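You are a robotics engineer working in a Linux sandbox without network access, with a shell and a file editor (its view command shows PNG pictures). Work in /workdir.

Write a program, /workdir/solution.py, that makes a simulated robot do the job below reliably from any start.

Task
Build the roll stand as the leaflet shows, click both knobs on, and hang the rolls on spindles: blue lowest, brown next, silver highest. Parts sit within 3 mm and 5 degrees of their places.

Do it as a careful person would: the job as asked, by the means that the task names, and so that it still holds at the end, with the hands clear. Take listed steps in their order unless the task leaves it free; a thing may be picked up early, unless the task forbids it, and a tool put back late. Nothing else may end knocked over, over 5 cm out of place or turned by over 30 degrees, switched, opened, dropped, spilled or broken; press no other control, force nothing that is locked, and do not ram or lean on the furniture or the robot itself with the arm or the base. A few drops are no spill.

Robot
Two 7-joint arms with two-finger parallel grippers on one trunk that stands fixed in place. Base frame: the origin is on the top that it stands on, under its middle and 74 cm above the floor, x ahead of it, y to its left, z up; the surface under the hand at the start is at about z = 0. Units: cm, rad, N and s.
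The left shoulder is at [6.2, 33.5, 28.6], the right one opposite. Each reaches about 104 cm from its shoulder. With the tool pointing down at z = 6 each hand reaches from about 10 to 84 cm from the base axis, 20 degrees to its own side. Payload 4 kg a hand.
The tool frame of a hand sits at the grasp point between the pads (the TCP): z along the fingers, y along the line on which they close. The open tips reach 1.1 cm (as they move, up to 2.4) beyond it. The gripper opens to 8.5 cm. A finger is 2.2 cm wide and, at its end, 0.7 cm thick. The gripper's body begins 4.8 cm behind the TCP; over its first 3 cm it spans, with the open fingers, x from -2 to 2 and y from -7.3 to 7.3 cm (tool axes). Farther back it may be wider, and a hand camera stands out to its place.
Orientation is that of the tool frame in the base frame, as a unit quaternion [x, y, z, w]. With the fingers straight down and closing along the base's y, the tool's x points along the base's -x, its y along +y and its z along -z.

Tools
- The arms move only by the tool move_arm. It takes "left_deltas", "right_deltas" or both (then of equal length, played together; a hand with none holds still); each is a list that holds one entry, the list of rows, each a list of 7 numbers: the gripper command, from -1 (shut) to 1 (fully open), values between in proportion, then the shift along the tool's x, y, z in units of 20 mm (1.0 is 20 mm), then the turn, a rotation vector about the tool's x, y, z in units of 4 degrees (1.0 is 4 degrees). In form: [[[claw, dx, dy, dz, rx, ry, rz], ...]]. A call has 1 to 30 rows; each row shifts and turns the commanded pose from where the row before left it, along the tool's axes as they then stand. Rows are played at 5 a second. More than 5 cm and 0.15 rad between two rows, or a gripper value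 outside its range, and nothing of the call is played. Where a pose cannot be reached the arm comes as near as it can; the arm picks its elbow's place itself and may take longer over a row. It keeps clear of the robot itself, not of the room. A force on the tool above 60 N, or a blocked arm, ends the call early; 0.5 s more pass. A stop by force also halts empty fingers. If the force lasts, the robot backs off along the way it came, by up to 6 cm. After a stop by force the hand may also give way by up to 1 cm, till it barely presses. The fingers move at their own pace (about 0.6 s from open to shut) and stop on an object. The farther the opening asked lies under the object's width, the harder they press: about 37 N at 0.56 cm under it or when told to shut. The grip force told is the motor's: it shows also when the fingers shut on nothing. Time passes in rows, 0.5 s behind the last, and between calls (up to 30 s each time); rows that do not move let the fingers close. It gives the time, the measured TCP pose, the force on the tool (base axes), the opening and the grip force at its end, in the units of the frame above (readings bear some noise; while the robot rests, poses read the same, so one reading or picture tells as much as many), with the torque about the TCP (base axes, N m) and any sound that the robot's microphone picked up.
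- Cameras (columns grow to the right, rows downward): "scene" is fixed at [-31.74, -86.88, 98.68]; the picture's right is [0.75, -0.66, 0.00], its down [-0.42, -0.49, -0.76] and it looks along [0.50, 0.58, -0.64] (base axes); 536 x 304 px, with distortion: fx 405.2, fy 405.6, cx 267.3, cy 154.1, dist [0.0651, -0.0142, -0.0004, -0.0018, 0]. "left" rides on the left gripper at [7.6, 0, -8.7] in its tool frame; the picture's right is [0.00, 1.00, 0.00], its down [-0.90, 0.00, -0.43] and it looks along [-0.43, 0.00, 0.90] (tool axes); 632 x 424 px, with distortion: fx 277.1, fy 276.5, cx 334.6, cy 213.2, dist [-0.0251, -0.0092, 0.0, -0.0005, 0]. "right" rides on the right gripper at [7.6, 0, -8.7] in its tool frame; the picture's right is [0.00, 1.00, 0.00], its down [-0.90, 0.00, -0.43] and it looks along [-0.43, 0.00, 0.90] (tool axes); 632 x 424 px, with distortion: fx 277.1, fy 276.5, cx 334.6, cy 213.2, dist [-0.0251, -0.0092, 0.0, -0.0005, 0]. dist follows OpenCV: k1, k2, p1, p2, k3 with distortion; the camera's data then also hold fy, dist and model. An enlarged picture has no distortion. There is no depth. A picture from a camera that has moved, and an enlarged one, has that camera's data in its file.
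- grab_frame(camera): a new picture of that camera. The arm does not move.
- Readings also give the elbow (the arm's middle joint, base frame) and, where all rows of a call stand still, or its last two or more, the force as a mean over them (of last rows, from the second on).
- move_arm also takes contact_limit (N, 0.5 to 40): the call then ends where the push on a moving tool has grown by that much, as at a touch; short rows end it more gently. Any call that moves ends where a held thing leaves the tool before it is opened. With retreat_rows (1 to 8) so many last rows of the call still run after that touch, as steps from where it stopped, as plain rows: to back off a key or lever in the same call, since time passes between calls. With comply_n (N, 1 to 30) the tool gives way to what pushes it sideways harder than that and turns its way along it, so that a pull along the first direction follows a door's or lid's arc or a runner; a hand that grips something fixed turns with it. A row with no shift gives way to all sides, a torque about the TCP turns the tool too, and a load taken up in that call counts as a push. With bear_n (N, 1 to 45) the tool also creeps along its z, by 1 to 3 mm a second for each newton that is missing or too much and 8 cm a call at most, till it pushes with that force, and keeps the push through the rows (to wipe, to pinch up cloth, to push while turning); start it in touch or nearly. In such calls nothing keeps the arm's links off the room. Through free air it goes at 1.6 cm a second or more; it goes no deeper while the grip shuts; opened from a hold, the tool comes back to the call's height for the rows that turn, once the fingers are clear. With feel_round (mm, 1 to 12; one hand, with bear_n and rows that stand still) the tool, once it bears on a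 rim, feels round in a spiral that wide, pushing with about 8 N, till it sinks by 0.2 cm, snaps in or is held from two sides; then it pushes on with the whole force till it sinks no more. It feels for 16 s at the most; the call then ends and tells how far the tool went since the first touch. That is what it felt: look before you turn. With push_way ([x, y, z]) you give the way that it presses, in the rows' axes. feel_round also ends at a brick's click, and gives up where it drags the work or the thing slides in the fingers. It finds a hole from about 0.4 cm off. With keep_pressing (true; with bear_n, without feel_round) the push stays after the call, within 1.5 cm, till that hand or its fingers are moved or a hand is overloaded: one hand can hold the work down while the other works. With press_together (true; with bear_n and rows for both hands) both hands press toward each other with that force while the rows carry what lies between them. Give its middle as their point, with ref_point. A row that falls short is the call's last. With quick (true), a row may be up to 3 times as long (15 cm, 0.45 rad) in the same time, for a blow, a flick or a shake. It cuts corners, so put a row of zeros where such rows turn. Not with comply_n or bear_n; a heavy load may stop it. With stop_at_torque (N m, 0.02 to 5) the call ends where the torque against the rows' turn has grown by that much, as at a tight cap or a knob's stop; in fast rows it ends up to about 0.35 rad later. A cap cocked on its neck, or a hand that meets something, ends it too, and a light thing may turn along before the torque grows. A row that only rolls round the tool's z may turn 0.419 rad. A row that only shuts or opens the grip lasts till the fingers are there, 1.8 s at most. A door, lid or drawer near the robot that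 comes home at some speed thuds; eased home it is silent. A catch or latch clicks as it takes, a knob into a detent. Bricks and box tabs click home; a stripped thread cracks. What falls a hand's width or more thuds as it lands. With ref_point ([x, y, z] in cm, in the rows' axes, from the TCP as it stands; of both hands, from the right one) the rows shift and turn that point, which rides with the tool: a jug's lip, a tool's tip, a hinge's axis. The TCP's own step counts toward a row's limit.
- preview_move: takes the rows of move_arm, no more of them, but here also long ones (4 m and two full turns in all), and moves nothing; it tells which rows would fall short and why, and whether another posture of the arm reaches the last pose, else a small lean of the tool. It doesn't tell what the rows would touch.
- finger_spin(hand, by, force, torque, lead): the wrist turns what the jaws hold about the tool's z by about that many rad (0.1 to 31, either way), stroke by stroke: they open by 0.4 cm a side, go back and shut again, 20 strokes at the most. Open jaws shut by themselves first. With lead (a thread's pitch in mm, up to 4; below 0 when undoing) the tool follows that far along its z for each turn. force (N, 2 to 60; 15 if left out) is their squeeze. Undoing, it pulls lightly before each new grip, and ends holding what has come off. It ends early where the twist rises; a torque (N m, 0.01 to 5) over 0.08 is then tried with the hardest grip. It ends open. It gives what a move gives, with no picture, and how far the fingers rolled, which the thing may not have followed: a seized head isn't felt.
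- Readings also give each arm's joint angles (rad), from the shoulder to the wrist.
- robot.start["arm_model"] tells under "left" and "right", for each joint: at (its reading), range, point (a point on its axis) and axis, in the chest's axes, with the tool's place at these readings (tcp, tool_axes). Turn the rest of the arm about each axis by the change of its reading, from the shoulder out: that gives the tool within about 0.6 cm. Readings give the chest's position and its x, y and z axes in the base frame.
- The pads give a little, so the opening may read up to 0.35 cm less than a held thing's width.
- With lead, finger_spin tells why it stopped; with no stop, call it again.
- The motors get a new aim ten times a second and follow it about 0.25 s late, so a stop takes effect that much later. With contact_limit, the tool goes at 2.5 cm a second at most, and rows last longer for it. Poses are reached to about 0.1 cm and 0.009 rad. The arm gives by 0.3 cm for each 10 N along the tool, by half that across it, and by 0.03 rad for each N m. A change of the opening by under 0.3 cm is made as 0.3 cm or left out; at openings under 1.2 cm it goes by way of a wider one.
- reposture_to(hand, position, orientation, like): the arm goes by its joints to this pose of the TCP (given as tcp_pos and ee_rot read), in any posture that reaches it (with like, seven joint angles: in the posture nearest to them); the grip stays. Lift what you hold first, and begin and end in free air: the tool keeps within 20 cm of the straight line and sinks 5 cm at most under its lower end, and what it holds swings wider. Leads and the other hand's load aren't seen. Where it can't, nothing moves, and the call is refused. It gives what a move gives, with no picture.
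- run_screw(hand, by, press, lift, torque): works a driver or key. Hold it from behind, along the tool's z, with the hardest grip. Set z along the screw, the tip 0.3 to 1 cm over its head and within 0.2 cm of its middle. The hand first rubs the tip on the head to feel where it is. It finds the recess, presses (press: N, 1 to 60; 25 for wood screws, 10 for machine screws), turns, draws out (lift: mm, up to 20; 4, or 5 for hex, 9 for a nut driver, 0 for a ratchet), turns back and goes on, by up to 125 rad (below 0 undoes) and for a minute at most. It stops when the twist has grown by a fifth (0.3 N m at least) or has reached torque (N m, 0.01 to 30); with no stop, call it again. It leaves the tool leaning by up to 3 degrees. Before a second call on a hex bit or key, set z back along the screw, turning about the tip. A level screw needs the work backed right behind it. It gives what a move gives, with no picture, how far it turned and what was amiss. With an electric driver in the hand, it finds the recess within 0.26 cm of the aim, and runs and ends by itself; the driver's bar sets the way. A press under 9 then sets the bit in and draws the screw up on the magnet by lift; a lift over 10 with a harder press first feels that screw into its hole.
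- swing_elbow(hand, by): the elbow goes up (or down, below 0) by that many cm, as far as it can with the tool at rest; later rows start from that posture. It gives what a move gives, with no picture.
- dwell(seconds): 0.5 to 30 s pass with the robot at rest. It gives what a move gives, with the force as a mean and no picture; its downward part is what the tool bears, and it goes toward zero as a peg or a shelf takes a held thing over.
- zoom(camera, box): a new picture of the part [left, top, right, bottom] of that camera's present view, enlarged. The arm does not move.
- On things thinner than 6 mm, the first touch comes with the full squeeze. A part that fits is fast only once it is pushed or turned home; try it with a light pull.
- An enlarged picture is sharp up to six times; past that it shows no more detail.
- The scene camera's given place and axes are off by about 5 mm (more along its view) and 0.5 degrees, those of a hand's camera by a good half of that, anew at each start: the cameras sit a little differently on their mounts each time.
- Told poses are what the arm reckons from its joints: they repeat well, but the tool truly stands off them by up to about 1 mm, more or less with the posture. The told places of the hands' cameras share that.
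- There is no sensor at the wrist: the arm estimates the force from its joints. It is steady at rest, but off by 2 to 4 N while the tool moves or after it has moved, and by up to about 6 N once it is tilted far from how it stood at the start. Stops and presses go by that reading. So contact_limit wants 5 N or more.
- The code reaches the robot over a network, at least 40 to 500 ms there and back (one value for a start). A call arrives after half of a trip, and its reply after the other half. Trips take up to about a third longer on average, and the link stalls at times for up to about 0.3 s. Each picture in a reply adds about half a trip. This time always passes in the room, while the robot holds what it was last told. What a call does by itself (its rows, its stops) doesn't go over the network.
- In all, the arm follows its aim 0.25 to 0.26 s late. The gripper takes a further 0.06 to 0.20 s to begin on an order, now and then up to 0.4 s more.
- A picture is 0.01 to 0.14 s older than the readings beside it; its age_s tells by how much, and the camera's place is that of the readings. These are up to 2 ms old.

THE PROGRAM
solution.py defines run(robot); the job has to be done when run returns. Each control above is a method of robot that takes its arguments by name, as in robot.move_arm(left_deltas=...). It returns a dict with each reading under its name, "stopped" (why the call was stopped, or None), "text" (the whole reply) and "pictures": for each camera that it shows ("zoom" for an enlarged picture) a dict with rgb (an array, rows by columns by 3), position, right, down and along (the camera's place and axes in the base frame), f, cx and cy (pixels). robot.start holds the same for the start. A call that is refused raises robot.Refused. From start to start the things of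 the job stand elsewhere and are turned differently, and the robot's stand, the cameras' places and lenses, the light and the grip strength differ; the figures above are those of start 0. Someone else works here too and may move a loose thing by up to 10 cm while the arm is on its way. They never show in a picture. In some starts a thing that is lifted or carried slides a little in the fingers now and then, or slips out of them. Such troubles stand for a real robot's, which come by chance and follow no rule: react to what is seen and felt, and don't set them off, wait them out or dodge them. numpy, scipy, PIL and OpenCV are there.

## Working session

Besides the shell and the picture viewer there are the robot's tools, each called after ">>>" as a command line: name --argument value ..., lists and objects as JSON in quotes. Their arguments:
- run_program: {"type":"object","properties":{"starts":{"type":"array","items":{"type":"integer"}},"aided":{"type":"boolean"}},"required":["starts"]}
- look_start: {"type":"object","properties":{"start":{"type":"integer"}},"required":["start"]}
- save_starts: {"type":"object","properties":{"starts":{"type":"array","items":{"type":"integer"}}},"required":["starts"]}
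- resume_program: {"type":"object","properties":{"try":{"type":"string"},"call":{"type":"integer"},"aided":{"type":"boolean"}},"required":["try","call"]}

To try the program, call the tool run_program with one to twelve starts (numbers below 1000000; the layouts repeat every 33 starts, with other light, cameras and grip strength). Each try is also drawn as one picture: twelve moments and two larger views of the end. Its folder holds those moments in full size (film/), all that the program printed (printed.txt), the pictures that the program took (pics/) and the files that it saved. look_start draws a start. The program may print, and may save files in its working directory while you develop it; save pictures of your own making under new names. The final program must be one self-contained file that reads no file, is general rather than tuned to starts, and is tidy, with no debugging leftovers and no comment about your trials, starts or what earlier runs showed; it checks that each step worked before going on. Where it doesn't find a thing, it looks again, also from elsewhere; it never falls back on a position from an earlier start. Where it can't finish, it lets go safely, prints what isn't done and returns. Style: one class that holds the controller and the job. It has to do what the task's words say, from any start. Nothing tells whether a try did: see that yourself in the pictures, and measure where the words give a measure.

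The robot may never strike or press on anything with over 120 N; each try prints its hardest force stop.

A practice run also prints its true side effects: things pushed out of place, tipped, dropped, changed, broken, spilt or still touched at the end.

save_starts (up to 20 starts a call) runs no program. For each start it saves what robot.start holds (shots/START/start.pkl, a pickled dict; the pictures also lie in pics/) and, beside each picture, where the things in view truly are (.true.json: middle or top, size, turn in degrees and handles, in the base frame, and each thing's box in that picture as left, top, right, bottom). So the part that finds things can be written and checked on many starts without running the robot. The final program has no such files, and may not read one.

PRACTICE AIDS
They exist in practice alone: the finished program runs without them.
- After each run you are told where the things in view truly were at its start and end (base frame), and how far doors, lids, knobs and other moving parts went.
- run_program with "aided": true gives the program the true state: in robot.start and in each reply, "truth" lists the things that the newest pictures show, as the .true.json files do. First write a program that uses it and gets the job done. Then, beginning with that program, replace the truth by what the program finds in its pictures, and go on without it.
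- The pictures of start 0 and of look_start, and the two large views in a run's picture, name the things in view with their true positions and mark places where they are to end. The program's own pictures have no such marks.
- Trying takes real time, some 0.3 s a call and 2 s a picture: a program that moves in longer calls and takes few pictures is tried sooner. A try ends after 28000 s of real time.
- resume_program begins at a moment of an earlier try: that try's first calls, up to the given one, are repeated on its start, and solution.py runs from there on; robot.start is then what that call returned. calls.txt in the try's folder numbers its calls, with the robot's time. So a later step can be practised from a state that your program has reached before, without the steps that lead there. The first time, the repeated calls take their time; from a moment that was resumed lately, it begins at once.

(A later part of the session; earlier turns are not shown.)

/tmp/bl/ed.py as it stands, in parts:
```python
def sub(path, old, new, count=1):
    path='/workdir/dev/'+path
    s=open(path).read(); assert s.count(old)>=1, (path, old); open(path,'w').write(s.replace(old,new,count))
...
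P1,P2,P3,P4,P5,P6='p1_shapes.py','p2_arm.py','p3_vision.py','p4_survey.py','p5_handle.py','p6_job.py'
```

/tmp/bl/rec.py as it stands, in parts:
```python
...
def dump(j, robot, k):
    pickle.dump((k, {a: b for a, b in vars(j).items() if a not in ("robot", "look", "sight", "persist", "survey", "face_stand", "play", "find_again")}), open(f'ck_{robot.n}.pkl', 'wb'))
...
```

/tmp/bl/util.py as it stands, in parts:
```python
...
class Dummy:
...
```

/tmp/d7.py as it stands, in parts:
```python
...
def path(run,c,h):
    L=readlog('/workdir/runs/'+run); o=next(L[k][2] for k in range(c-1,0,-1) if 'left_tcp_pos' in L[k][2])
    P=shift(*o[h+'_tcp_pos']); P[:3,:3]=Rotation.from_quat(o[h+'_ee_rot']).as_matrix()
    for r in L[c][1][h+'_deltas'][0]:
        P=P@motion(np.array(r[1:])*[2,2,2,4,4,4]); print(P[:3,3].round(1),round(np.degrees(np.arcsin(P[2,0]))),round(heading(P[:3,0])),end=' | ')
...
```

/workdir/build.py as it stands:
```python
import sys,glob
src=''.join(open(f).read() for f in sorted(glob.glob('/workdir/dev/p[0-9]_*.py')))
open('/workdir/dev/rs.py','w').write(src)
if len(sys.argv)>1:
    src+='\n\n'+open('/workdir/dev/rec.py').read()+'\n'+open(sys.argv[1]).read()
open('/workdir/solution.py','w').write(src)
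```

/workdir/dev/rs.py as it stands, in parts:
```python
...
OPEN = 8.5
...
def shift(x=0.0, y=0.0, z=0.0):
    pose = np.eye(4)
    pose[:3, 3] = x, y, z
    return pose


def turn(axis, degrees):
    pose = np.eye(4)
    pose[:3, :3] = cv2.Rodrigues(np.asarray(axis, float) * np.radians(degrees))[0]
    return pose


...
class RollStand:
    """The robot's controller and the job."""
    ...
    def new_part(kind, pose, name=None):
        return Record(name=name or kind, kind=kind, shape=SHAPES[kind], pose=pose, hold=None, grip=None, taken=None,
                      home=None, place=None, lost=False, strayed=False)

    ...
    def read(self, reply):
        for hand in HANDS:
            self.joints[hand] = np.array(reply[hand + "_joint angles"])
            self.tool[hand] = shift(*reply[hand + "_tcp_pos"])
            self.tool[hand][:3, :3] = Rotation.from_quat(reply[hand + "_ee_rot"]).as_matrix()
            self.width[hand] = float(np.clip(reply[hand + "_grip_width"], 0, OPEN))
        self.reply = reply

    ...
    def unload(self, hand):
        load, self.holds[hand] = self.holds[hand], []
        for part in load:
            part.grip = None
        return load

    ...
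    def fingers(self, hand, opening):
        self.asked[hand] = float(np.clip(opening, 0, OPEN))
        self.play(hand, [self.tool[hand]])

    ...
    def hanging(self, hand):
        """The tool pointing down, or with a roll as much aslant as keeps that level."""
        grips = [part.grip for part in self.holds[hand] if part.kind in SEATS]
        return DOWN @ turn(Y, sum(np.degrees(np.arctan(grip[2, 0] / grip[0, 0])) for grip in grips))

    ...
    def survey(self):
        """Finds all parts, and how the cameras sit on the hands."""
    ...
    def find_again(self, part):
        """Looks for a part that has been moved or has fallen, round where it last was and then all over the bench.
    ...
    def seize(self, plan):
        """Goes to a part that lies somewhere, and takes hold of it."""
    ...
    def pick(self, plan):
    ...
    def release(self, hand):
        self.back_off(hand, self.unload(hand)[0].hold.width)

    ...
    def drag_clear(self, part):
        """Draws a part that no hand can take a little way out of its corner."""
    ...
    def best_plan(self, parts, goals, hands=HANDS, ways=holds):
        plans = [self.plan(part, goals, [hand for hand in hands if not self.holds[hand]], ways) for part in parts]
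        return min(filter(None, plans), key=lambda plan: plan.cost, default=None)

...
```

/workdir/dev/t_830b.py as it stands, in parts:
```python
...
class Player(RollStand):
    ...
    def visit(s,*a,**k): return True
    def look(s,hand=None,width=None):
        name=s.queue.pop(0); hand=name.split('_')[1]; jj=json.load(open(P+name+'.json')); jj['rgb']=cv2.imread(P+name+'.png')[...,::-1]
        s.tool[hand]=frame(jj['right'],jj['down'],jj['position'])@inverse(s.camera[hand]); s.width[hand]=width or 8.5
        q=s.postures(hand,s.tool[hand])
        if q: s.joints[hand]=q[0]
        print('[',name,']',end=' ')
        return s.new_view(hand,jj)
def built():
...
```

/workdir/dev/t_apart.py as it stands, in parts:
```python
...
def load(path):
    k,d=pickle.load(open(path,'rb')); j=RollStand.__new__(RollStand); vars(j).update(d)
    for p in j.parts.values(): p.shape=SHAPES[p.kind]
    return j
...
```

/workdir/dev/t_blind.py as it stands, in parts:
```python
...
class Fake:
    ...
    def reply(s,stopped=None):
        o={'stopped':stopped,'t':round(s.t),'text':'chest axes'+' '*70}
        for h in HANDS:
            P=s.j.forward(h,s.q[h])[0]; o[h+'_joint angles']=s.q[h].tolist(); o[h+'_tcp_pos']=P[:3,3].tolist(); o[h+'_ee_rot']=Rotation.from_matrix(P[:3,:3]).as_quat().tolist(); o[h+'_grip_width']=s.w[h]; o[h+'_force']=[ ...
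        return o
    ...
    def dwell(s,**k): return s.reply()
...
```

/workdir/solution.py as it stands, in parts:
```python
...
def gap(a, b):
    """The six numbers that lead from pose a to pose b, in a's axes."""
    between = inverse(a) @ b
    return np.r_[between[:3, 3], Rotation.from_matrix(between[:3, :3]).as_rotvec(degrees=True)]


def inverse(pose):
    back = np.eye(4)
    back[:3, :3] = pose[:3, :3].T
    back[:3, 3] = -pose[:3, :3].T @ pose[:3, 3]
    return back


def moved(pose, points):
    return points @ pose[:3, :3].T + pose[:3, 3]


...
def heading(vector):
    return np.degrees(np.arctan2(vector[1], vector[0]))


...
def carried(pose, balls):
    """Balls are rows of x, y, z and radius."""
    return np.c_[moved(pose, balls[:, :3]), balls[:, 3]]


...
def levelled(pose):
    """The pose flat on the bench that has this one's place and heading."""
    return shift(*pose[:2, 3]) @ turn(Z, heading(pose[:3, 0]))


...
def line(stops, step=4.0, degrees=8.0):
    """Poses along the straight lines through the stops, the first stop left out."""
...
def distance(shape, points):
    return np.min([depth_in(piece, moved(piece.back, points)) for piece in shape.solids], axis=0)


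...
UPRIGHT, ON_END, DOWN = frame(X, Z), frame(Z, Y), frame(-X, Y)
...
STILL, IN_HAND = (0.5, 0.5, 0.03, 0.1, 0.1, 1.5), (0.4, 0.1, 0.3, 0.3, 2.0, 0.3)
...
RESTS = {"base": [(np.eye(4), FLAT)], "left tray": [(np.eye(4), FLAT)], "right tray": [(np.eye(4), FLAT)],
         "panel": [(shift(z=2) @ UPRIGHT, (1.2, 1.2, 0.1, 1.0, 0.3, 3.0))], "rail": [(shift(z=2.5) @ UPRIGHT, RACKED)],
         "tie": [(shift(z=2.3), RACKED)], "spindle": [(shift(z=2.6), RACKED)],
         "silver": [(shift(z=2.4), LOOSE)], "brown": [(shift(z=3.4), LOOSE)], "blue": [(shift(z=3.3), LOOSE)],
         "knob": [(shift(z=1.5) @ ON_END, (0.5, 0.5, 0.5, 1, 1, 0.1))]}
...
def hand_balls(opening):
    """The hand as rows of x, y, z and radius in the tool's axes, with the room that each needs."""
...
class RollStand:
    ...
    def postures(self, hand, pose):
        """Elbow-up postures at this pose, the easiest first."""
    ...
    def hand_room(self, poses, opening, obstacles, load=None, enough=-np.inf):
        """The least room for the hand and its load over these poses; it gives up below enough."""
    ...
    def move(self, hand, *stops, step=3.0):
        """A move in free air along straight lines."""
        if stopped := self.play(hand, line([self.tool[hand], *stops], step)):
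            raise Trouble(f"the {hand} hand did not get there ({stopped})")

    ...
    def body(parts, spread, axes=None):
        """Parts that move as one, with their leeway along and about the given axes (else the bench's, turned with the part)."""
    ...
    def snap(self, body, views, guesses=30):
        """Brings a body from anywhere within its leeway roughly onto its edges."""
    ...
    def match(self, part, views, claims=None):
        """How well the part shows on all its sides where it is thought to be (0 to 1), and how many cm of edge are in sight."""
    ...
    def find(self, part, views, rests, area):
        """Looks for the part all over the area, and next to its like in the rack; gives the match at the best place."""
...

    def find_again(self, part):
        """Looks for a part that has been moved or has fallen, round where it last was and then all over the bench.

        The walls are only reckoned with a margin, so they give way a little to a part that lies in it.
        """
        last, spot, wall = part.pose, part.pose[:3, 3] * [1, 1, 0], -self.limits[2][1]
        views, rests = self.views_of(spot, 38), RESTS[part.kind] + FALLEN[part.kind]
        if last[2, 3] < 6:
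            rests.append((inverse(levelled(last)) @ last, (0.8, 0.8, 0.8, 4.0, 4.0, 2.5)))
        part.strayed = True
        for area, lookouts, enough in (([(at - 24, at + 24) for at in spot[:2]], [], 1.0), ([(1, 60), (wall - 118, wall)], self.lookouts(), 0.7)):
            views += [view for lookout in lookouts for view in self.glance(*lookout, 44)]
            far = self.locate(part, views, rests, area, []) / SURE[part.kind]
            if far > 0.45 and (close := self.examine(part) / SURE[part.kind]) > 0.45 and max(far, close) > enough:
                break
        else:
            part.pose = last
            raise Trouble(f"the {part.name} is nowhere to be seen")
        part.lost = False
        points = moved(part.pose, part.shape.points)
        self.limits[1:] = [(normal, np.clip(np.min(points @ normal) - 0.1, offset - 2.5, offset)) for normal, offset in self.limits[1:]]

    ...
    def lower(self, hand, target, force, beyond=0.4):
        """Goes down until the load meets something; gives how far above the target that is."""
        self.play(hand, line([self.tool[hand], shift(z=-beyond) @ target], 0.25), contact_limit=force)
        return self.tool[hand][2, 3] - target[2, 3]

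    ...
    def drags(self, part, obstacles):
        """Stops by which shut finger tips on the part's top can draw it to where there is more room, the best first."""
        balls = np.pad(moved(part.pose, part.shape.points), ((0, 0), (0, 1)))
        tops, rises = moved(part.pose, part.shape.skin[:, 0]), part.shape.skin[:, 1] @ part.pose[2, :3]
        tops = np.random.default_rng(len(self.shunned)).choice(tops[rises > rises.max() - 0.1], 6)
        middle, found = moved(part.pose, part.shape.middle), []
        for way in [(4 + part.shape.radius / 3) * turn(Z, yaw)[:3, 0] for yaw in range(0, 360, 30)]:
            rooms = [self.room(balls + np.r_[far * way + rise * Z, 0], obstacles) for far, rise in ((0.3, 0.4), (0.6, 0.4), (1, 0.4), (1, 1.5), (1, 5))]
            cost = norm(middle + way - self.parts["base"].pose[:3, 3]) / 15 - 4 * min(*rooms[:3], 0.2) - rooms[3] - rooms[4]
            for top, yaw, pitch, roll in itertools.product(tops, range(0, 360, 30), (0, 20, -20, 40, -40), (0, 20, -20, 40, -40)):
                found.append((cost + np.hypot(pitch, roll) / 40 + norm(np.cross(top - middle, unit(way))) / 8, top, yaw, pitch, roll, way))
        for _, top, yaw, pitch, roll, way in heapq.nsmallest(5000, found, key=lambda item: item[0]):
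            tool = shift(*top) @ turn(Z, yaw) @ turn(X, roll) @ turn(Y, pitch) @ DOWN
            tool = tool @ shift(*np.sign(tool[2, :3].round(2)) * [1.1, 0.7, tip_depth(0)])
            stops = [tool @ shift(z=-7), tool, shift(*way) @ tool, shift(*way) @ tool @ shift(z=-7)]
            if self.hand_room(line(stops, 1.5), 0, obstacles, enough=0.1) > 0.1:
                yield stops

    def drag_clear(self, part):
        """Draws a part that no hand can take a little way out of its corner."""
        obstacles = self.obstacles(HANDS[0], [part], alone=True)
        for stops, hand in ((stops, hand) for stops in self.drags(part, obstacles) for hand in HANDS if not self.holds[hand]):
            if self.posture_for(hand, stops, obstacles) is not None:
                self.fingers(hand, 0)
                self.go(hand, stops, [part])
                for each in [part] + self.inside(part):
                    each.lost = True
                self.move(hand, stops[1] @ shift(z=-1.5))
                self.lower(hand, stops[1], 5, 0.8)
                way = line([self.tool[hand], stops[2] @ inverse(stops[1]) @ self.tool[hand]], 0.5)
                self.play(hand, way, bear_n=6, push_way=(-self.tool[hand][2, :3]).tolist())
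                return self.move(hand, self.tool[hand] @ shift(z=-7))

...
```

```bash
cd /workdir/dev; cat rec.py | head -60; cat > /tmp/mk.py <<'EOF'
import sys; sys.path.insert(0,'/workdir/dev')
from t_830b import *
j=Player(Dummy(start)); j.queue=list(names); j.survey()
pickle.dump(({n:(p.kind,p.pose) for n,p in j.parts.items()},j.mount,j.white,j.limits,[(p.kind,p.pose) for p in j.fixtures]),open('/workdir/dev/s830.pkl','wb'))
EOF
time python3 /tmp/mk.py | tail -1
cat > h_foil.py <<'EOF'
def run(robot):
    import pickle, os
    which = open('/workdir/dev/exp.txt').read().split()
    open('/workdir/dev/exp.txt', 'w').write(' '.join(which[1:])); which = which[0]
    j = RollStand(robot)
    parts, j.mount, j.white, j.limits, fixtures = pickle.load(open('/workdir/dev/s830.pkl', 'rb'))
    j.parts = {n: j.new_part(k, P, n) for n, (k, P) in parts.items()}; j.fixtures = [j.new_part(k, P) for k, P in fixtures]
    s = j.parts['silver']
    def tell():
        o = robot.grab_frame(camera='scene'); o2 = robot.grab_frame(camera='left')
        print('TRUTH', {t['name'][:18] + str(round(t['centre'][1] / 20)): (t['centre'], t['size'], t['yaw']) for t in o['truth'] + o2['truth'] if 'foil' in t['name'] or 'drain' in t['name']})
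    print('EXPERIMENT', which)
    try:
        if which == 'drag':
            play = j.play
            def loud(hand, poses, **k):
                r = play(hand, poses, **k)
                if k: print('  play', list(k), r, j.tool[hand][:3, 3].round(2), j.reply[hand + '_force'])
                return r
            j.play = loud
            j.drag_clear(s); j.fingers('left', OPEN); j.find_again(s); tell()
            j.seize(j.best_plan([s], [], ['left'])); j.release('left')
        else:
            j.pick(j.best_plan([s], [], ['left']))
            spot = (34, 50.5, 30) if which == 'tray' else (18, 52, 30)
            j.visit('left', [shift(*spot) @ turn(Z, yaw) @ j.hanging('left') for yaw in (-90, 90)], alone=False)
            print(j.tool['left'][:3, 3], j.reply['left_force'])
            j.unload('left'); j.fingers('left', 4.5); print(j.reply['text'][-200:]); robot.dwell(seconds=2); tell()
    except Trouble as e: print('Trouble', e)
EOF
echo "tray" > exp.txt; cd ..; python3 build.py dev/h_foil.py
```

```text
import pickle, time, traceback
np.set_printoptions(precision=2, suppress=True, linewidth=200)
class Rec:
    def __init__(s, r):
        s._r = r; s.start = r.start; s.Refused = r.Refused; s.f = open('log.pkl', 'wb'); s.t0 = time.time(); s.sim = 0; s.n = 0
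        s.put('start', {}, r.start)
    def put(s, n, k, o):
        if isinstance(o, dict):
            o = dict(o); o['pictures'] = {c: {a: (cv2.imencode('.png', b)[1] if a == 'rgb' else b) for a, b in p.items()} for c, p in o.get('pictures', {}).items()}
        pickle.dump((n, k, o), s.f); s.f.flush()
    def __getattr__(s, n):
        def f(**k):
            t = time.time()
            try:
                o = getattr(s._r, n)(**k)
            except s.Refused as e:
                s.put(n, k, str(e)); raise
            s.sim += time.time() - t; s.n += 1
            s.put(n, k, o)
            return o
        return f
def dump(j, robot, k):
    pickle.dump((k, {a: b for a, b in vars(j).items() if a not in ("robot", "look", "sight", "persist", "survey", "face_stand", "play", "find_again")}), open(f'ck_{robot.n}.pkl', 'wb'))
def restore(robot, path):
    k, d = pickle.load(open('/workdir/runs/' + path, 'rb')); j = RollStand.__new__(RollStand); vars(j).update(d); j.robot = robot
    for p in j.parts.values(): p.shape = SHAPES[p.kind]; vars(p).setdefault('hold', None); vars(p).setdefault('strayed', False)
    vars(j).setdefault('refused', {h: [] for h in HANDS}); vars(j).setdefault('shunned', [])
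    vars(j).setdefault("heard", ""); robot.n = int(path.split('_')[-1][:-4])
    return j, k
def truth_check(j, robot):
    look = j.look
    def f(hand):
        o = robot.grab_frame(camera=hand); view = j.new_view(hand, o['pictures'][hand]); j.truth = o.get('truth', []); return view
    j.look = f; sight = j.sight
    def g(hand, *a, **k):
        r = sight(hand, *a, **k); compare(j); return r
    j.sight = g
def compare(j):
    things = j.truth if isinstance(j.truth, list) else j.truth.get('things', [])
    for p in j.holds['left'] + j.holds['right']:
        word = dict(silver='foil', brown='parch', blue='freezer').get(p.kind, p.kind)
        for t in things:
            if word in t['name'] and norm(np.array(t['centre']) - p.pose[:3, 3]) < 4:
                rise = t['foot_top_z'][1] - t['foot_top_z'][0] - t['size'][1]
                print('    T', p.kind, p.pose[:3, 3] - t['centre'], 'rise %.2f est %.2f' % (rise, p.pose[2, 0] * t['size'][0]))
  bore 0.95 1.06  bore 0.95 1.11
real	0m30.556s
user	0m30.955s
sys	0m0.363s
```

>>> run_program --starts '[830]' --aided true

```text
start 830: the program ran to its end; ended at 38 s after 18 calls; force stops 0; side effects: none; picture: runs/037_start830/film.png
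truly, at the start (base frame, cm): roll stand base middle [36.6, 13.7, 1.0], turned -96.0 degrees; stepped end panel middle [44.5, 45.0, 8.9], turned -90.0 degrees; stepped end panel middle [49.2, 45.0, 8.9], turned -90.0 degrees; roll spindle middle [28.7, -22.0, 2.6], turned -90.0 degrees; small freezer bag roll middle [32.0, 45.0, 3.8], turned -90.0 degrees; roll spindle middle [33.5, -22.0, 2.6], turned -90.0 degrees; small parchment roll middle [39.3, 45.0, 3.9], turned -90.0 degrees; roll spindle middle [38.3, -22.0, 2.6], turned -90.0 degrees; small foil roll middle [16.8, 50.5, 1.7], turned -89.0 degrees; notched rail middle [48.8, -22.0, 2.5], turned -90.0 degrees; tie bar middle [43.6, -22.0, 2.3], turned -90.0 degrees; stud knob middle [15.1, -19.8, 1.1], turned -119.0 degrees; stud knob middle [15.5, -6.9, 1.1], turned 91.0 degrees; grey draining board middle [36.0, -22.0, 1.2], turned -90.0 degrees; roll stand leaflet middle [62.5, 11.5, 13.3], turned -90.0 degrees; grey draining board middle [36.0, 45.0, 1.8], turned -90.0 degrees
truly, at the end (base frame, cm): roll stand base middle [36.6, 13.7, 1.0], turned -96.0 degrees; stepped end panel middle [44.5, 45.0, 8.9], turned -90.0 degrees; stepped end panel middle [49.2, 45.0, 8.9], turned -90.0 degrees; roll spindle middle [28.7, -22.0, 2.6], turned -90.0 degrees; small freezer bag roll middle [32.0, 45.0, 3.8], turned -89.0 degrees; roll spindle middle [33.5, -22.0, 2.6], turned -90.0 degrees; small parchment roll middle [39.4, 45.0, 3.9], turned -91.0 degrees; roll spindle middle [38.3, -22.0, 2.6], turned -90.0 degrees; small foil roll middle [35.6, 50.6, 5.0], turned -90.0 degrees; notched rail middle [48.8, -22.0, 2.5], turned -90.0 degrees; tie bar middle [43.6, -22.0, 2.3], turned -90.0 degrees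; stud knob middle [15.1, -19.8, 1.1], turned -119.0 degrees; stud knob middle [15.5, -6.9, 1.1], turned 91.0 degrees; grey draining board middle [36.0, 45.0, 1.8], turned -90.0 degrees; grey draining board middle [36.0, -22.0, 1.2], turned -90.0 degrees; roll stand leaflet middle [62.5, 11.5, 13.3], turned -90.0 degrees
EXPERIMENT tray
silver left 2.5 0.0
 pick silver left [ 0.07  0.18  0.03 -0.   -0.36  0.04] 0.39
  (0.33 3.48 7.4)  (0.43 3.44 12.0)  hand [ 0.   -0.02  0.23 -0.68  0.03] 0.43
[34.05 50.49 30.04] [-0.9, -0.1, -2.1]
: [14.48, -29.1, 69.59]
left joints allow a turn about the tool's z of: [0.873, -5.236]
chest position: [-0.01, -0.0, 28.59]
chest axes: [[1.0, 0.0, 0.0], [0.0, 1.0, 0.0], [0.0, 0.0, 1.0]]
heard: thud
TRUTH {'small foil roll3': ([35.6, 50.6, 5.0], [20.0, 3.5, 3.5], -90.0), 'grey draining boar2': ([36.0, 45.0, 1.8], [30.0, 30.0, 3.5], -90.0), 'grey draining boar-1': ([36.0, -22.0, 1.2], [30.0, 30.0, 2.4], -90.0)}
```

```bash
cd /workdir; echo "drag" > dev/exp.txt
```

```text
(no output)
```

>>> run_program --starts '[830]' --aided true

```text
start 830: the program ran to its end; ended at 19 s after 4 calls; force stops 1, the hardest at 60 N; side effects: wraps foil is still touched; picture: runs/038_start830/film.png
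truly, at the start (base frame, cm): roll stand base middle [36.6, 13.7, 1.0], turned -96.0 degrees; stepped end panel middle [44.5, 45.0, 8.9], turned -90.0 degrees; stepped end panel middle [49.2, 45.0, 8.9], turned -90.0 degrees; roll spindle middle [28.7, -22.0, 2.6], turned -90.0 degrees; small freezer bag roll middle [32.0, 45.0, 3.8], turned -90.0 degrees; roll spindle middle [33.5, -22.0, 2.6], turned -90.0 degrees; small parchment roll middle [39.3, 45.0, 3.9], turned -90.0 degrees; roll spindle middle [38.3, -22.0, 2.6], turned -90.0 degrees; small foil roll middle [16.8, 50.5, 1.7], turned -89.0 degrees; notched rail middle [48.8, -22.0, 2.5], turned -90.0 degrees; tie bar middle [43.6, -22.0, 2.3], turned -90.0 degrees; stud knob middle [15.1, -19.8, 1.1], turned -119.0 degrees; stud knob middle [15.5, -6.9, 1.1], turned 91.0 degrees; grey draining board middle [36.0, -22.0, 1.2], turned -90.0 degrees; roll stand leaflet middle [62.5, 11.5, 13.3], turned -90.0 degrees; grey draining board middle [36.0, 45.0, 1.8], turned -90.0 degrees
truly, at the end (base frame, cm): roll stand base middle [36.6, 13.7, 1.0], turned -96.0 degrees; stepped end panel middle [44.5, 45.0, 8.9], turned -90.0 degrees; stepped end panel middle [49.2, 45.0, 8.9], turned -90.0 degrees; roll spindle middle [28.7, -22.0, 2.6], turned -90.0 degrees; small freezer bag roll middle [32.0, 45.0, 3.8], turned -90.0 degrees; roll spindle middle [33.5, -22.0, 2.6], turned -90.0 degrees; small parchment roll middle [39.3, 45.0, 3.9], turned -90.0 degrees; roll spindle middle [38.3, -22.0, 2.6], turned -90.0 degrees; small foil roll middle [16.8, 50.4, 1.7], turned -89.0 degrees; notched rail middle [48.8, -22.0, 2.5], turned -90.0 degrees; tie bar middle [43.6, -22.0, 2.3], turned -90.0 degrees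; stud knob middle [15.1, -19.8, 1.1], turned -119.0 degrees; stud knob middle [15.5, -6.9, 1.1], turned 91.0 degrees; grey draining board middle [36.0, 45.0, 1.8], turned -90.0 degrees; grey draining board middle [36.0, -22.0, 1.2], turned -90.0 degrees; roll stand leaflet middle [62.5, 11.5, 13.3], turned -90.0 degrees
EXPERIMENT drag
  drag left [16.44 60.13  3.2 ] [16.44 52.75  3.2 ] 20
Trouble the left hand did not get there (stopped in row 2 (left hand): the force on the tool passed its limit at 60 N (the readings are from after the stop); the commanded pose is now the measured one)
```

```bash
cd /workdir; cp final_v2.py solution.py; cp -r dev dev_bak11
sed -n '95,345p' dev/p1_shapes.py
```

```text
def spaced(a, b, step):
    """Evenly spaced points between a and b, the ends left out."""
    count = max(1, int(round(norm(np.subtract(b, a)) / step)))
    return np.add(a, np.outer((np.arange(count) + 0.5) / count, np.subtract(b, a)))


def levelled(pose):
    """The pose flat on the bench that has this one's place and heading."""
    return shift(*pose[:2, 3]) @ turn(Z, heading(pose[:3, 0]))


def upright(pose):
    """Whether the x axis, which is a knob's way from bore to top, points up."""
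    return pose[2, 0] > 0.8


def level_ways(a, b):
    """The two ways round from pose a to pose b along which the x axis stays level, the shorter first."""
    yaws = [heading(pose[:3, 0]) for pose in (a, b)]
    spins = [np.degrees(np.arctan2(pose[2, 1], pose[2, 2])) for pose in (a, b)]
    short = (yaws[1] - yaws[0] + 180) % 360 - 180
    for turned in (short, short - np.copysign(360, short)):
        ends = np.r_[a[:3, 3], yaws[0], spins[0]], np.r_[b[:3, 3], yaws[0] + turned, spins[1]]
        yield [shift(*at[:3]) @ turn(Z, at[3]) @ turn(X, at[4]) for at in np.linspace(*ends, int(abs(turned) / 21) + 3)]


def line(stops, step=4.0, degrees=8.0):
    """Poses along the straight lines through the stops, the first stop left out."""
    poses = []
    for a, b in zip(stops, stops[1:]):
        way = gap(a, b)
        count = max(1, int(np.ceil(norm(way[:3]) / step)), int(np.ceil(norm(way[3:]) / degrees)))
        poses += [a @ motion(way * (k + 1) / count) for k in range(count)]
    return poses


# ---------------------------------------------------------------- shapes

GRID, CELL = 0.05, 0.5


def solid(rings, span=None, place=np.eye(4)):
    """An outline with its holes, drawn out along z over the span, or without a span spun about x."""
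    rings = [np.array(ring, float) for ring in rings]
    if span is None:
        rings = [np.vstack([rings[0], rings[0][::-1] * [1, -1]])]
    low, high = rings[0].min(0), rings[0].max(0)
    corner = low - 1.0
    inside = np.zeros(np.ceil((high + 1.0 - corner) / GRID).astype(int)[::-1], np.uint8)
    cv2.fillPoly(inside, [np.round((ring - corner) / GRID * 16).astype(np.int32) for ring in rings], 1, shift=4)
    field = GRID * (cv2.distanceTransform(1 - inside, cv2.DIST_L2, 5) - cv2.distanceTransform(inside, cv2.DIST_L2, 5))
    depth = span or (low[1], high[1])
    return Record(rings=rings, span=span, place=place, back=inverse(place), corner=corner, field=field + GRID * inside,
                  low=np.r_[low, depth[0]], high=np.r_[high, depth[1]])


def depth_in(piece, points):
    """Signed distance to a solid, of points in its own axes."""
    flat = points[..., :2] if piece.span else np.stack([points[..., 0], norm(points[..., 1:])], -1)
    cell = (flat - piece.corner) / GRID
    held = np.clip(cell, 0, np.array(piece.field.shape[::-1]) - 1)
    index = np.rint(held).astype(int)
    across = piece.field[index[..., 1], index[..., 0]]
    beyond = GRID * norm(cell - held)
    across = np.where(beyond > 0, np.maximum(np.hypot(across, beyond), 0.9 + beyond), across)
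    if not piece.span:
        return across
    along = np.maximum(piece.span[0] - points[..., 2], points[..., 2] - piece.span[1])
    return np.where((across > 0) & (along > 0), np.hypot(across, along), np.maximum(across, along))


def distance(shape, points):
    return np.min([depth_in(piece, moved(piece.back, points)) for piece in shape.solids], axis=0)


def edge_points(piece, step):
    """Rows of point, direction and the normals of both faces, along the sharp edges of a solid."""
    rows = []
    if not piece.span:
        profile = piece.rings[0][:len(piece.rings[0]) // 2]
        if np.all(profile[0] == profile[-1]):
            profile = np.vstack([profile, profile[1]])
        for before, at, after in zip(profile, profile[1:], profile[2:]):
            normals = unit(np.array([at - before, after - at]))[:, ::-1] * [-1, 1]
            for a in np.linspace(0, 2 * np.pi, max(16, int(2 * np.pi * at[1] / step)), endpoint=False):
                out = np.array([0, np.cos(a), np.sin(a)])
                rows.append([at[0] * X + at[1] * out, np.cross(X, out)] + [n[0] * X + n[1] * out for n in normals])
    for k, ring in enumerate(piece.rings if piece.span else []):
        ring = np.c_[ring, np.zeros(len(ring))]
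        ways = unit(np.roll(ring, -1, 0) - ring)
        outward = np.sign(np.cross(ring, np.roll(ring, -1, 0))[:, 2].sum()) * (-1 if k else 1)
        normals = outward * np.cross(ways, Z)
        for i, (a, b) in enumerate(zip(ring, np.roll(ring, -1, 0))):
            for height, face in zip(piece.span, (-Z, Z)):
                rows += [[p + height * Z, ways[i], normals[i], face] for p in spaced(a, b, step)]
            if angle(ways[i - 1], ways[i]) > 24:
                rows += [[p, Z, normals[i - 1], normals[i]]
                         for p in spaced(a + piece.span[0] * Z, a + piece.span[1] * Z, step)]
    rows = np.array(rows) @ piece.place[:3, :3].T
    rows[:, 0] += piece.place[:3, 3]
    return rows


def limb_points(piece, eye, step):
    """Rows like those of edge_points, along the outline that a spun solid shows to the eye."""
    eye, profile = moved(piece.back, eye), piece.rings[0][:len(piece.rings[0]) // 2]
    rows = [np.zeros((0, 4, 3))]
    for a, b in zip(profile, profile[1:]):
        ahead, up = unit(b - a)
        if ahead > 0.5 and a[1] > 0:
            x, radius = spaced(a, b, step).T
            reach = np.clip((radius + up * (eye[0] - x) / ahead) / max(norm(eye[1:]), 1e-6), -1, 1)
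            for side in (-1, 1):
                round_by = np.arctan2(eye[2], eye[1]) + side * np.arccos(reach)
                out = np.c_[0 * x, np.cos(round_by), np.sin(round_by)]
                points, normals = np.outer(x, X) + radius[:, None] * out, ahead * out - up * X
                lean = 0.3 * unit(eye - points)
                rows.append(np.stack([points, ahead * X + up * out, normals + lean, normals - lean], 1)[abs(reach) < 1])
    rows = np.vstack(rows) @ piece.place[:3, :3].T
    rows[:, 0] += piece.place[:3, 3]
    return rows


def skin_points(piece, step):
    """Rows of point and normal, spread over the faces of a solid."""
    rows = []
    if piece.span:
        cells = np.array(list(itertools.product(*[spaced([a], [b], step)[:, 0] for a, b in zip(piece.low, piece.high)][:2], [0.0])))
        cells = cells[depth_in(piece, cells + np.mean(piece.span) * Z) < -0.2]
        rows += [[p + height * Z, face] for height, face in zip(piece.span, (-Z, Z)) for p in cells]
        ring = np.c_[piece.rings[0], np.full(len(piece.rings[0]), np.mean(piece.span))]
        outward = np.sign(np.cross(ring, np.roll(ring, -1, 0))[:, 2].sum())
        for a, b in zip(ring, np.roll(ring, -1, 0)):
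            rows += [[p, outward * np.cross(unit(b - a), Z)] for p in spaced(a, b, step)]
    else:
        profile = piece.rings[0][:len(piece.rings[0]) // 2]
        for a, b in zip(profile, profile[1:]):
            n = unit(b - a)[::-1] * [-1, 1]
            for p, t in itertools.product(spaced(a, b, step), np.linspace(0, 2 * np.pi, 12, endpoint=False)):
                out = np.array([0, np.cos(t), np.sin(t)])
                rows.append([p[0] * X + p[1] * out, n[0] * X + n[1] * out])
    rows = np.array(rows) @ piece.place[:3, :3].T
    rows[:, 0] += piece.place[:3, 3]
    return rows


def shape(solids, colour=None, step=0.4, width=None):
    """A rigid thing; width is what the fingers span when they hold it."""
    edges = np.vstack([edge_points(piece, step) for piece in solids])
    skin = np.vstack([skin_points(piece, 2 * step) for piece in solids])
    points = np.vstack([edges[::2, 0], skin[:, 0]])
    middle = (points.min(0) + points.max(0)) / 2
    return Record(solids=solids, colour=colour, width=width, edges=edges, skin=skin, points=points, step=step,
                  middle=middle, radius=norm(points - middle).max())


def oblong(x, y, radius=0.0, at=(0, 0)):
    """Outline with half sizes x and y, and rounded corners."""
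    ring = []
    for k, signs in enumerate([(1, 1), (-1, 1), (-1, -1), (1, -1)]):
        for a in np.radians(90 * k + (np.linspace(0, 90, 5) if radius else np.zeros(1))):
            ring.append(np.multiply(signs, [x - radius, y - radius]) + radius * np.array([np.cos(a), np.sin(a)]) + at)
    return ring


def circle(radius, at):
    return [np.add(at, [radius * np.cos(a), radius * np.sin(a)]) for a in np.radians(np.arange(0, 360, 20))]


def mirrored(half):
    return [(-x, y) for x, y in half[::-1]] + list(half)


def notch(x, floor, half, rise, flare):
    """A panel's notch, from its higher side to its lower one."""
    top, (wider, lower) = floor + rise, flare
    side = [(half + wider, top), (half, top - lower), (half, floor)]
    return [(x + a, y) for a, y in side] + [(x - a, y) for a, y in side[::-1]]


def roll_shape(radius, width, colour):
    profile = [(-ROLL_END, CORE), (-ROLL_END, radius), (ROLL_END, radius), (ROLL_END, CORE), (-ROLL_END, CORE)]
    return shape([solid([profile])], colour, width=width)


def tray_shape(cradles, height, reach):
    posts = [solid([oblong(reach, 0.5, at=(x, y))], (1, height)) for x in cradles for y in (-7.7, 7.7)]
    return shape([solid([oblong(15, 15)], (0, 1))] + posts, "grey", step=1.0)


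# The stand's axes: x along the spindles, y from the low front to the high back, z up from the bench.
SLOT_X, BASE_TOP = 11.3, 2.0
RAIL_Y, RAIL_FLOOR, RAIL_NOTCH = -9.2, 2.3, 1.2
STUD_Y, POST_TOP = 9.3, 12.6
SEATS = {"silver": (5.5, 7.8), "brown": (0.0, 5.8), "blue": (-5.5, 3.8)}
CORE, SPINDLE_RADIUS, NECK_RADIUS, SPINDLE_END, ROLL_END = 1.3, 0.8, 0.4, 14.5, 9.97
SAG = CORE - SPINDLE_RADIUS
KNOB_HEIGHT = KNOB_WIDTH = 2.1
KNOB_LEVELS = KNOB_HEIGHT / 2 + np.array([0, 1, BASE_TOP, BASE_TOP + POST_TOP + 1])

PANEL_OUTLINE = ([(-10.5, 0), (-6, 0), (-6, -0.8), (-5.8, -1), (5.8, -1), (6, -0.8), (6, 0), (10.5, 0),
                  (10.5, POST_TOP), (8.3, POST_TOP), (8.3, 9.8)]
                 + notch(*SEATS["silver"], 0.55, 2.0, (0.35, 0.7)) + [(3.7, 9.8), (1.8, 7.8)]
                 + notch(*SEATS["brown"], 0.55, 2.0, (0.35, 0.7)) + [(-1.8, 7.8), (-3.7, 5.8)]
                 + notch(*SEATS["blue"], 0.55, 2.0, (0.35, 0.7)) + [(-7.3, 5.8), (-8.0, 3.5)]
                 + notch(RAIL_Y, RAIL_FLOOR, 0.59, 1.2, (0.12, 0.3)) + [(-10.5, 3.5)])
STUD = solid([[(0, 0), (0, 0.4), (2.0, 0.4), (2.1, 0.3), (2.1, 0)]], place=frame(Y, -X, (STUD_Y, POST_TOP, 0)))
SLOTS = [oblong(0.65, 6.05, at=(x, 0)) for x in (-SLOT_X, SLOT_X)]
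SHAPES = {
    "base": shape([solid([oblong(13.5, 11, 1.0)] + SLOTS, (0, BASE_TOP))] + [solid([slot], (0, 0.9)) for slot in SLOTS],
                  "wood", step=0.5),
    "panel": shape([solid([PANEL_OUTLINE], (-0.6, 0.6)), STUD], "wood", step=0.3, width=1.2),
    "rail": shape([solid([mirrored([(10.5, -1.5), (10.65, -1.2), (10.65, -0.3), (11.95, -0.3), (11.95, -1.2),
                                    (12.1, -1.5), (13.3, -1.5), (13.3, 1.5)])], (-0.5, 0.5))], "dark", step=0.3, width=1.0),
    "tie": shape([solid([oblong(13.3, 1.4, 0.55)] + [circle(0.5, (x, 0)) for x in (-SLOT_X, SLOT_X)],
                        (-0.5, 0.5))], "dark", step=0.3, width=2.8),
    "knob": shape([solid([[(-1.05, 0.6), (-1.05, 0.92), (0.6, 1.04), (1.05, 0.68), (1.05, 0), (0.35, 0), (0.35, 0.45),
                           (-0.9, 0.45), (-1.05, 0.6)]])], "red", step=0.15, width=KNOB_WIDTH),
    "spindle": shape([solid([mirrored([(10.1, 0.8), (10.45, NECK_RADIUS), (12.15, NECK_RADIUS), (12.5, 0.8), (14.25, 0.8),
                                       (SPINDLE_END, 0.55), (SPINDLE_END, 0)])])], "white", step=0.3, width=1.6),
    "silver": roll_shape(1.77, 3.5, "silver"),
    "brown": roll_shape(2.2, 4.3, "brown"),
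    "blue": roll_shape(2.07, 4.1, "blue"),
    "left tray": tray_shape((-11, -4, 3.3), 3.5, 2.5),
    "right tray": tray_shape((-7.3, -2.5, 2.3, 7.6), 2.4, 1.7),
    "leaflet": shape([solid([[(0, 0), (19.3, 0), (19.3, 26.5)]], (-21, 21), frame(X, Z))], "white", step=1.0),
    "mast foot": shape([solid([oblong(9.5, 3, at=(-1.5, 0))], (0, 11)), solid([circle(5.5, (0, 0))], (0, 8))], step=3.0),
}
UPRIGHT, ON_END, DOWN = frame(X, Z), frame(Z, Y), frame(-X, Y)
CAMERA, CAMERA_PITCH = np.array([7.65, 0, -8.66]), 25.4

# How each kind of part rests at first, and the leeway of that guess.
FLAT, RACKED, LOOSE = (0.7, 0.7, 0.1, 0.2, 0.2, 2.5), (0.8, 0.8, 0.1, 0.7, 0.3, 2.5), (0.8, 0.8, 0.9, 0.1, 4.0, 2.5)
STILL, IN_HAND = (0.5, 0.5, 0.03, 0.1, 0.1, 1.5), (0.4, 0.1, 0.3, 0.3, 2.0, 0.3)
TUMBLED, SHIFTED, IN_ROLL = (1.0, 1.0, 1.0, 6.0, 6.0, 4.0), (0.6, 0.3, 0.1, 0.1, 0.3, 1.0), (0.8, 0.2, 0.2, 0.1, 1.0, 0.7)
SEATED, HUNG = (0.2, 0.15, 0.3, 0.5, 0.5, 0.5), (0.35, 0.2, 0.08, 0.1, 0.3, 0.7)
RELEASE, GENTLE, RACK_PITCH = 0.6, 10.0, 4.7
SURE = {"base": 0.25, "left tray": 0.1, "right tray": 0.1, "leaflet": 0.2, "panel": 0.3, "rail": 0.38, "tie": 0.4,
        "spindle": 0.28, "silver": 0.25, "brown": 0.4, "blue": 0.4, "knob": 0.25}
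RESTS = {"base": [(np.eye(4), FLAT)], "left tray": [(np.eye(4), FLAT)], "right tray": [(np.eye(4), FLAT)],
         "panel": [(shift(z=2) @ UPRIGHT, (1.2, 1.2, 0.1, 1.0, 0.3, 3.0))], "rail": [(shift(z=2.5) @ UPRIGHT, RACKED)],
         "tie": [(shift(z=2.3), RACKED)], "spindle": [(shift(z=2.6), RACKED)],
         "silver": [(shift(z=2.4), LOOSE)], "brown": [(shift(z=3.4), LOOSE)], "blue": [(shift(z=3.3), LOOSE)],
         "knob": [(shift(z=1.5) @ ON_END, (0.5, 0.5, 0.5, 1, 1, 0.1))]}
FALLEN = {kind: [(shift(z=height + 0.8) @ turn(X, flip), (0.8, 0.8, 0.8, 4.0, 4.0, 2.5)) for flip in (0, 180)[:1 + (kind == "panel")]]
          for kind, height in dict(panel=0.6, rail=0.5, tie=0.5, spindle=0.8, silver=1.75, brown=2.15, blue=2.05).items()}
FALLEN["knob"] = [(shift(z=level) @ stance, (0.5, 0.5, 0.15, 1.0, 1.0, 6.0)) for level in KNOB_LEVELS[:3] for stance in (ON_END, np.eye(4))]
STANCES = [ON_END, ON_END @ turn(Z, 180)] + [turn(Z, yaw) for yaw in range(0, 360, 30)]

# Where the parts belong, in the stand's axes, and the offsets from there by which they come in.
```

```bash
cd /workdir/dev; cat ed.py; python3 - <<'EOF'
from ed import *
sub(P5, '''        tops = np.random.default_rng(len(self.shunned)).choice(tops[rises > rises.max() - 0.1], 6)
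''', '''        bare = np.all([distance(part.shape, moved(inverse(part.pose), tops + up * Z)) > 0.3 for up in np.arange(0.6, 5, 0.3)], 0)
        tops = np.random.default_rng(len(self.shunned)).choice(tops[bare & (rises > rises[bare].max() - 0.1)], 6)
''')
sub(P5, '''            if self.hand_room(line(stops, 1.5), 0, obstacles, enough=0.1) > 0.1:
                yield stops
''', '''            hand = carried(inverse(part.pose) @ shift(z=0.5) @ tool, hand_balls(0.0))
            if np.all(distance(part.shape, hand[:, :3]) > hand[:, 3]) and self.hand_room(line(stops, 1.5), 0, obstacles, enough=0.1) > 0.1:
                yield stops
''')
sub(P5, '''                self.move(hand, stops[1] @ shift(z=-1.5))
                self.lower(hand, stops[1], 5, 0.8)
''', '''                self.move(hand, stops[1] @ shift(z=-4))
                self.play(hand, line([self.tool[hand], stops[1], shift(z=-0.8) @ stops[1]], 0.25), contact_limit=5)
''')
sub(P4, '''    def find_again(self, part):
''', '''    def match_all(self, parts, views):
        """How well the parts show where they are thought to be, each by how much of it is in sight, and how many cm that is in all."""
        scores, seen = np.transpose([self.match(part, views) for part in parts])
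        return scores @ seen / (seen.sum() + 1e-6), seen.sum()

    def follow_tray(self, tray, views):
        """Where the views show that a tray has been shifted, it is taken to be there, with all that lies on it."""
        last, parts = tray.pose, self.parts
        load = [part for part in parts.values() if part.place is None and part.grip is None and not part.lost
                and abs(moved(inverse(last), part.pose[:3, 3])[:2]).max() < 15]
        places, before = [inverse(last) @ part.pose for part in load], self.match_all(load, views)[0]
        self.parts = {name: part for name, part in parts.items() if part is tray or not (part.lost or any(part is each for each in load))}
        self.find(tray, views, RESTS[tray.kind], [(at - 12, at + 12) for at in last[:2, 3]])
        self.parts = parts
        for pose in (levelled(tray.pose) @ turn(Z, -90 * round(heading((inverse(last) @ tray.pose)[:3, 0]) / 90)), last):
            for part, place in zip(load, places):
                part.pose = pose @ place
            if pose is not last:
                self.snap(self.body(load, STILL, pose), views)
                score, seen = self.match_all(load, views)
                print("  tray", tray.name, len(load), round(before, 2), round(score, 2), round(seen), gap(last, tray.pose))  # DEV
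                if seen > 60 and score > max(1.5 * before, 0.2):
                    return

    def find_again(self, part):
''')
sub(P4, '''        part.strayed = True
''', '''        part.strayed = True
        for name in ("left tray", "right tray"):
            self.follow_tray(self.parts[name], views)
''')
EOF
cd ..; python3 build.py; cp final_v2.py solution.py; cd dev; cat > t_tray.py <<'EOF'
from t_830b import *
j=built(); s=j.parts['silver']; j.tool['right']=shift(38,-8,11)@DOWN; j.joints['right']=j.postures('right',j.tool['right'])[0]
s.pose=shift(34,50.5,28)@turn(Z,90); s.lost=True
poses={n:p.pose for n,p in j.parts.items()}
for pair in (('272_left','274_left'),('305_left','307_left'),('268_left','270_left')):
    j.queue=list(pair); views=[j.look(),j.look()]
    for n,p in j.parts.items(): p.pose=poses[n]
    for name in ('left tray','right tray'):
        t=time.time(); j.follow_tray(j.parts[name],views); print('->',j.parts[name].pose[:3,3],j.parts['blue'].pose[:3,3],round(time.time()-t,1))
EOF
time python3 t_tray.py
```

```text
def sub(path, old, new, count=1):
    path='/workdir/dev/'+path
    s=open(path).read(); assert s.count(old)>=1, (path, old); open(path,'w').write(s.replace(old,new,count))
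def cut(path, start, end, new):
    path='/workdir/dev/'+path
    s=open(path).read(); a=s.index(start); b=s.index(end,a) if end else len(s); open(path,'w').write(s[:a]+new+s[b:])
P1,P2,P3,P4,P5,P6='p1_shapes.py','p2_arm.py','p3_vision.py','p4_survey.py','p5_handle.py','p6_job.py'
[ 272_left ] [ 274_left ]   tray left tray 3 0.04 0.42 443 [ 5.78  -1.527  0.008 -0.155 -0.081 -6.501]
-> [41.701 43.486 -0.056] [37.741 43.947  3.832] 1.2
  tray right tray 4 0.35 0.04 12 [-4.749 12.211 -0.036 -0.094  0.002 -1.573]
-> [ 35.824 -22.133   0.016] [37.741 43.947  3.832] 0.9
[ 305_left ] [ 307_left ]   tray left tray 3 0.04 0.41 428 [ 5.802 -1.59   0.024 -0.11  -0.002 -6.46 ]
-> [41.722 43.423 -0.04 ] [37.768 43.878  3.854] 1.4
  tray right tray 4 0.28 0.05 52 [-2.769 12.118 -0.035 -0.083  0.005  3.03 ]
-> [ 35.824 -22.133   0.016] [37.768 43.878  3.854] 1.2
[ 268_left ] [ 270_left ]   tray left tray 3 0.04 0.35 419 [ 5.815 -1.404  0.049 -0.221 -0.085 -6.663]
-> [41.736 43.608 -0.015] [37.778 44.085  3.873] 1.3
  tray right tray 4 0.36 0.38 227 [ 0.027  0.005 -0.026 -0.065 -0.039  0.045]
-> [ 35.824 -22.133   0.016] [37.778 44.085  3.873] 1.3
real	0m8.373s
user	0m8.265s
sys	0m0.183s
```

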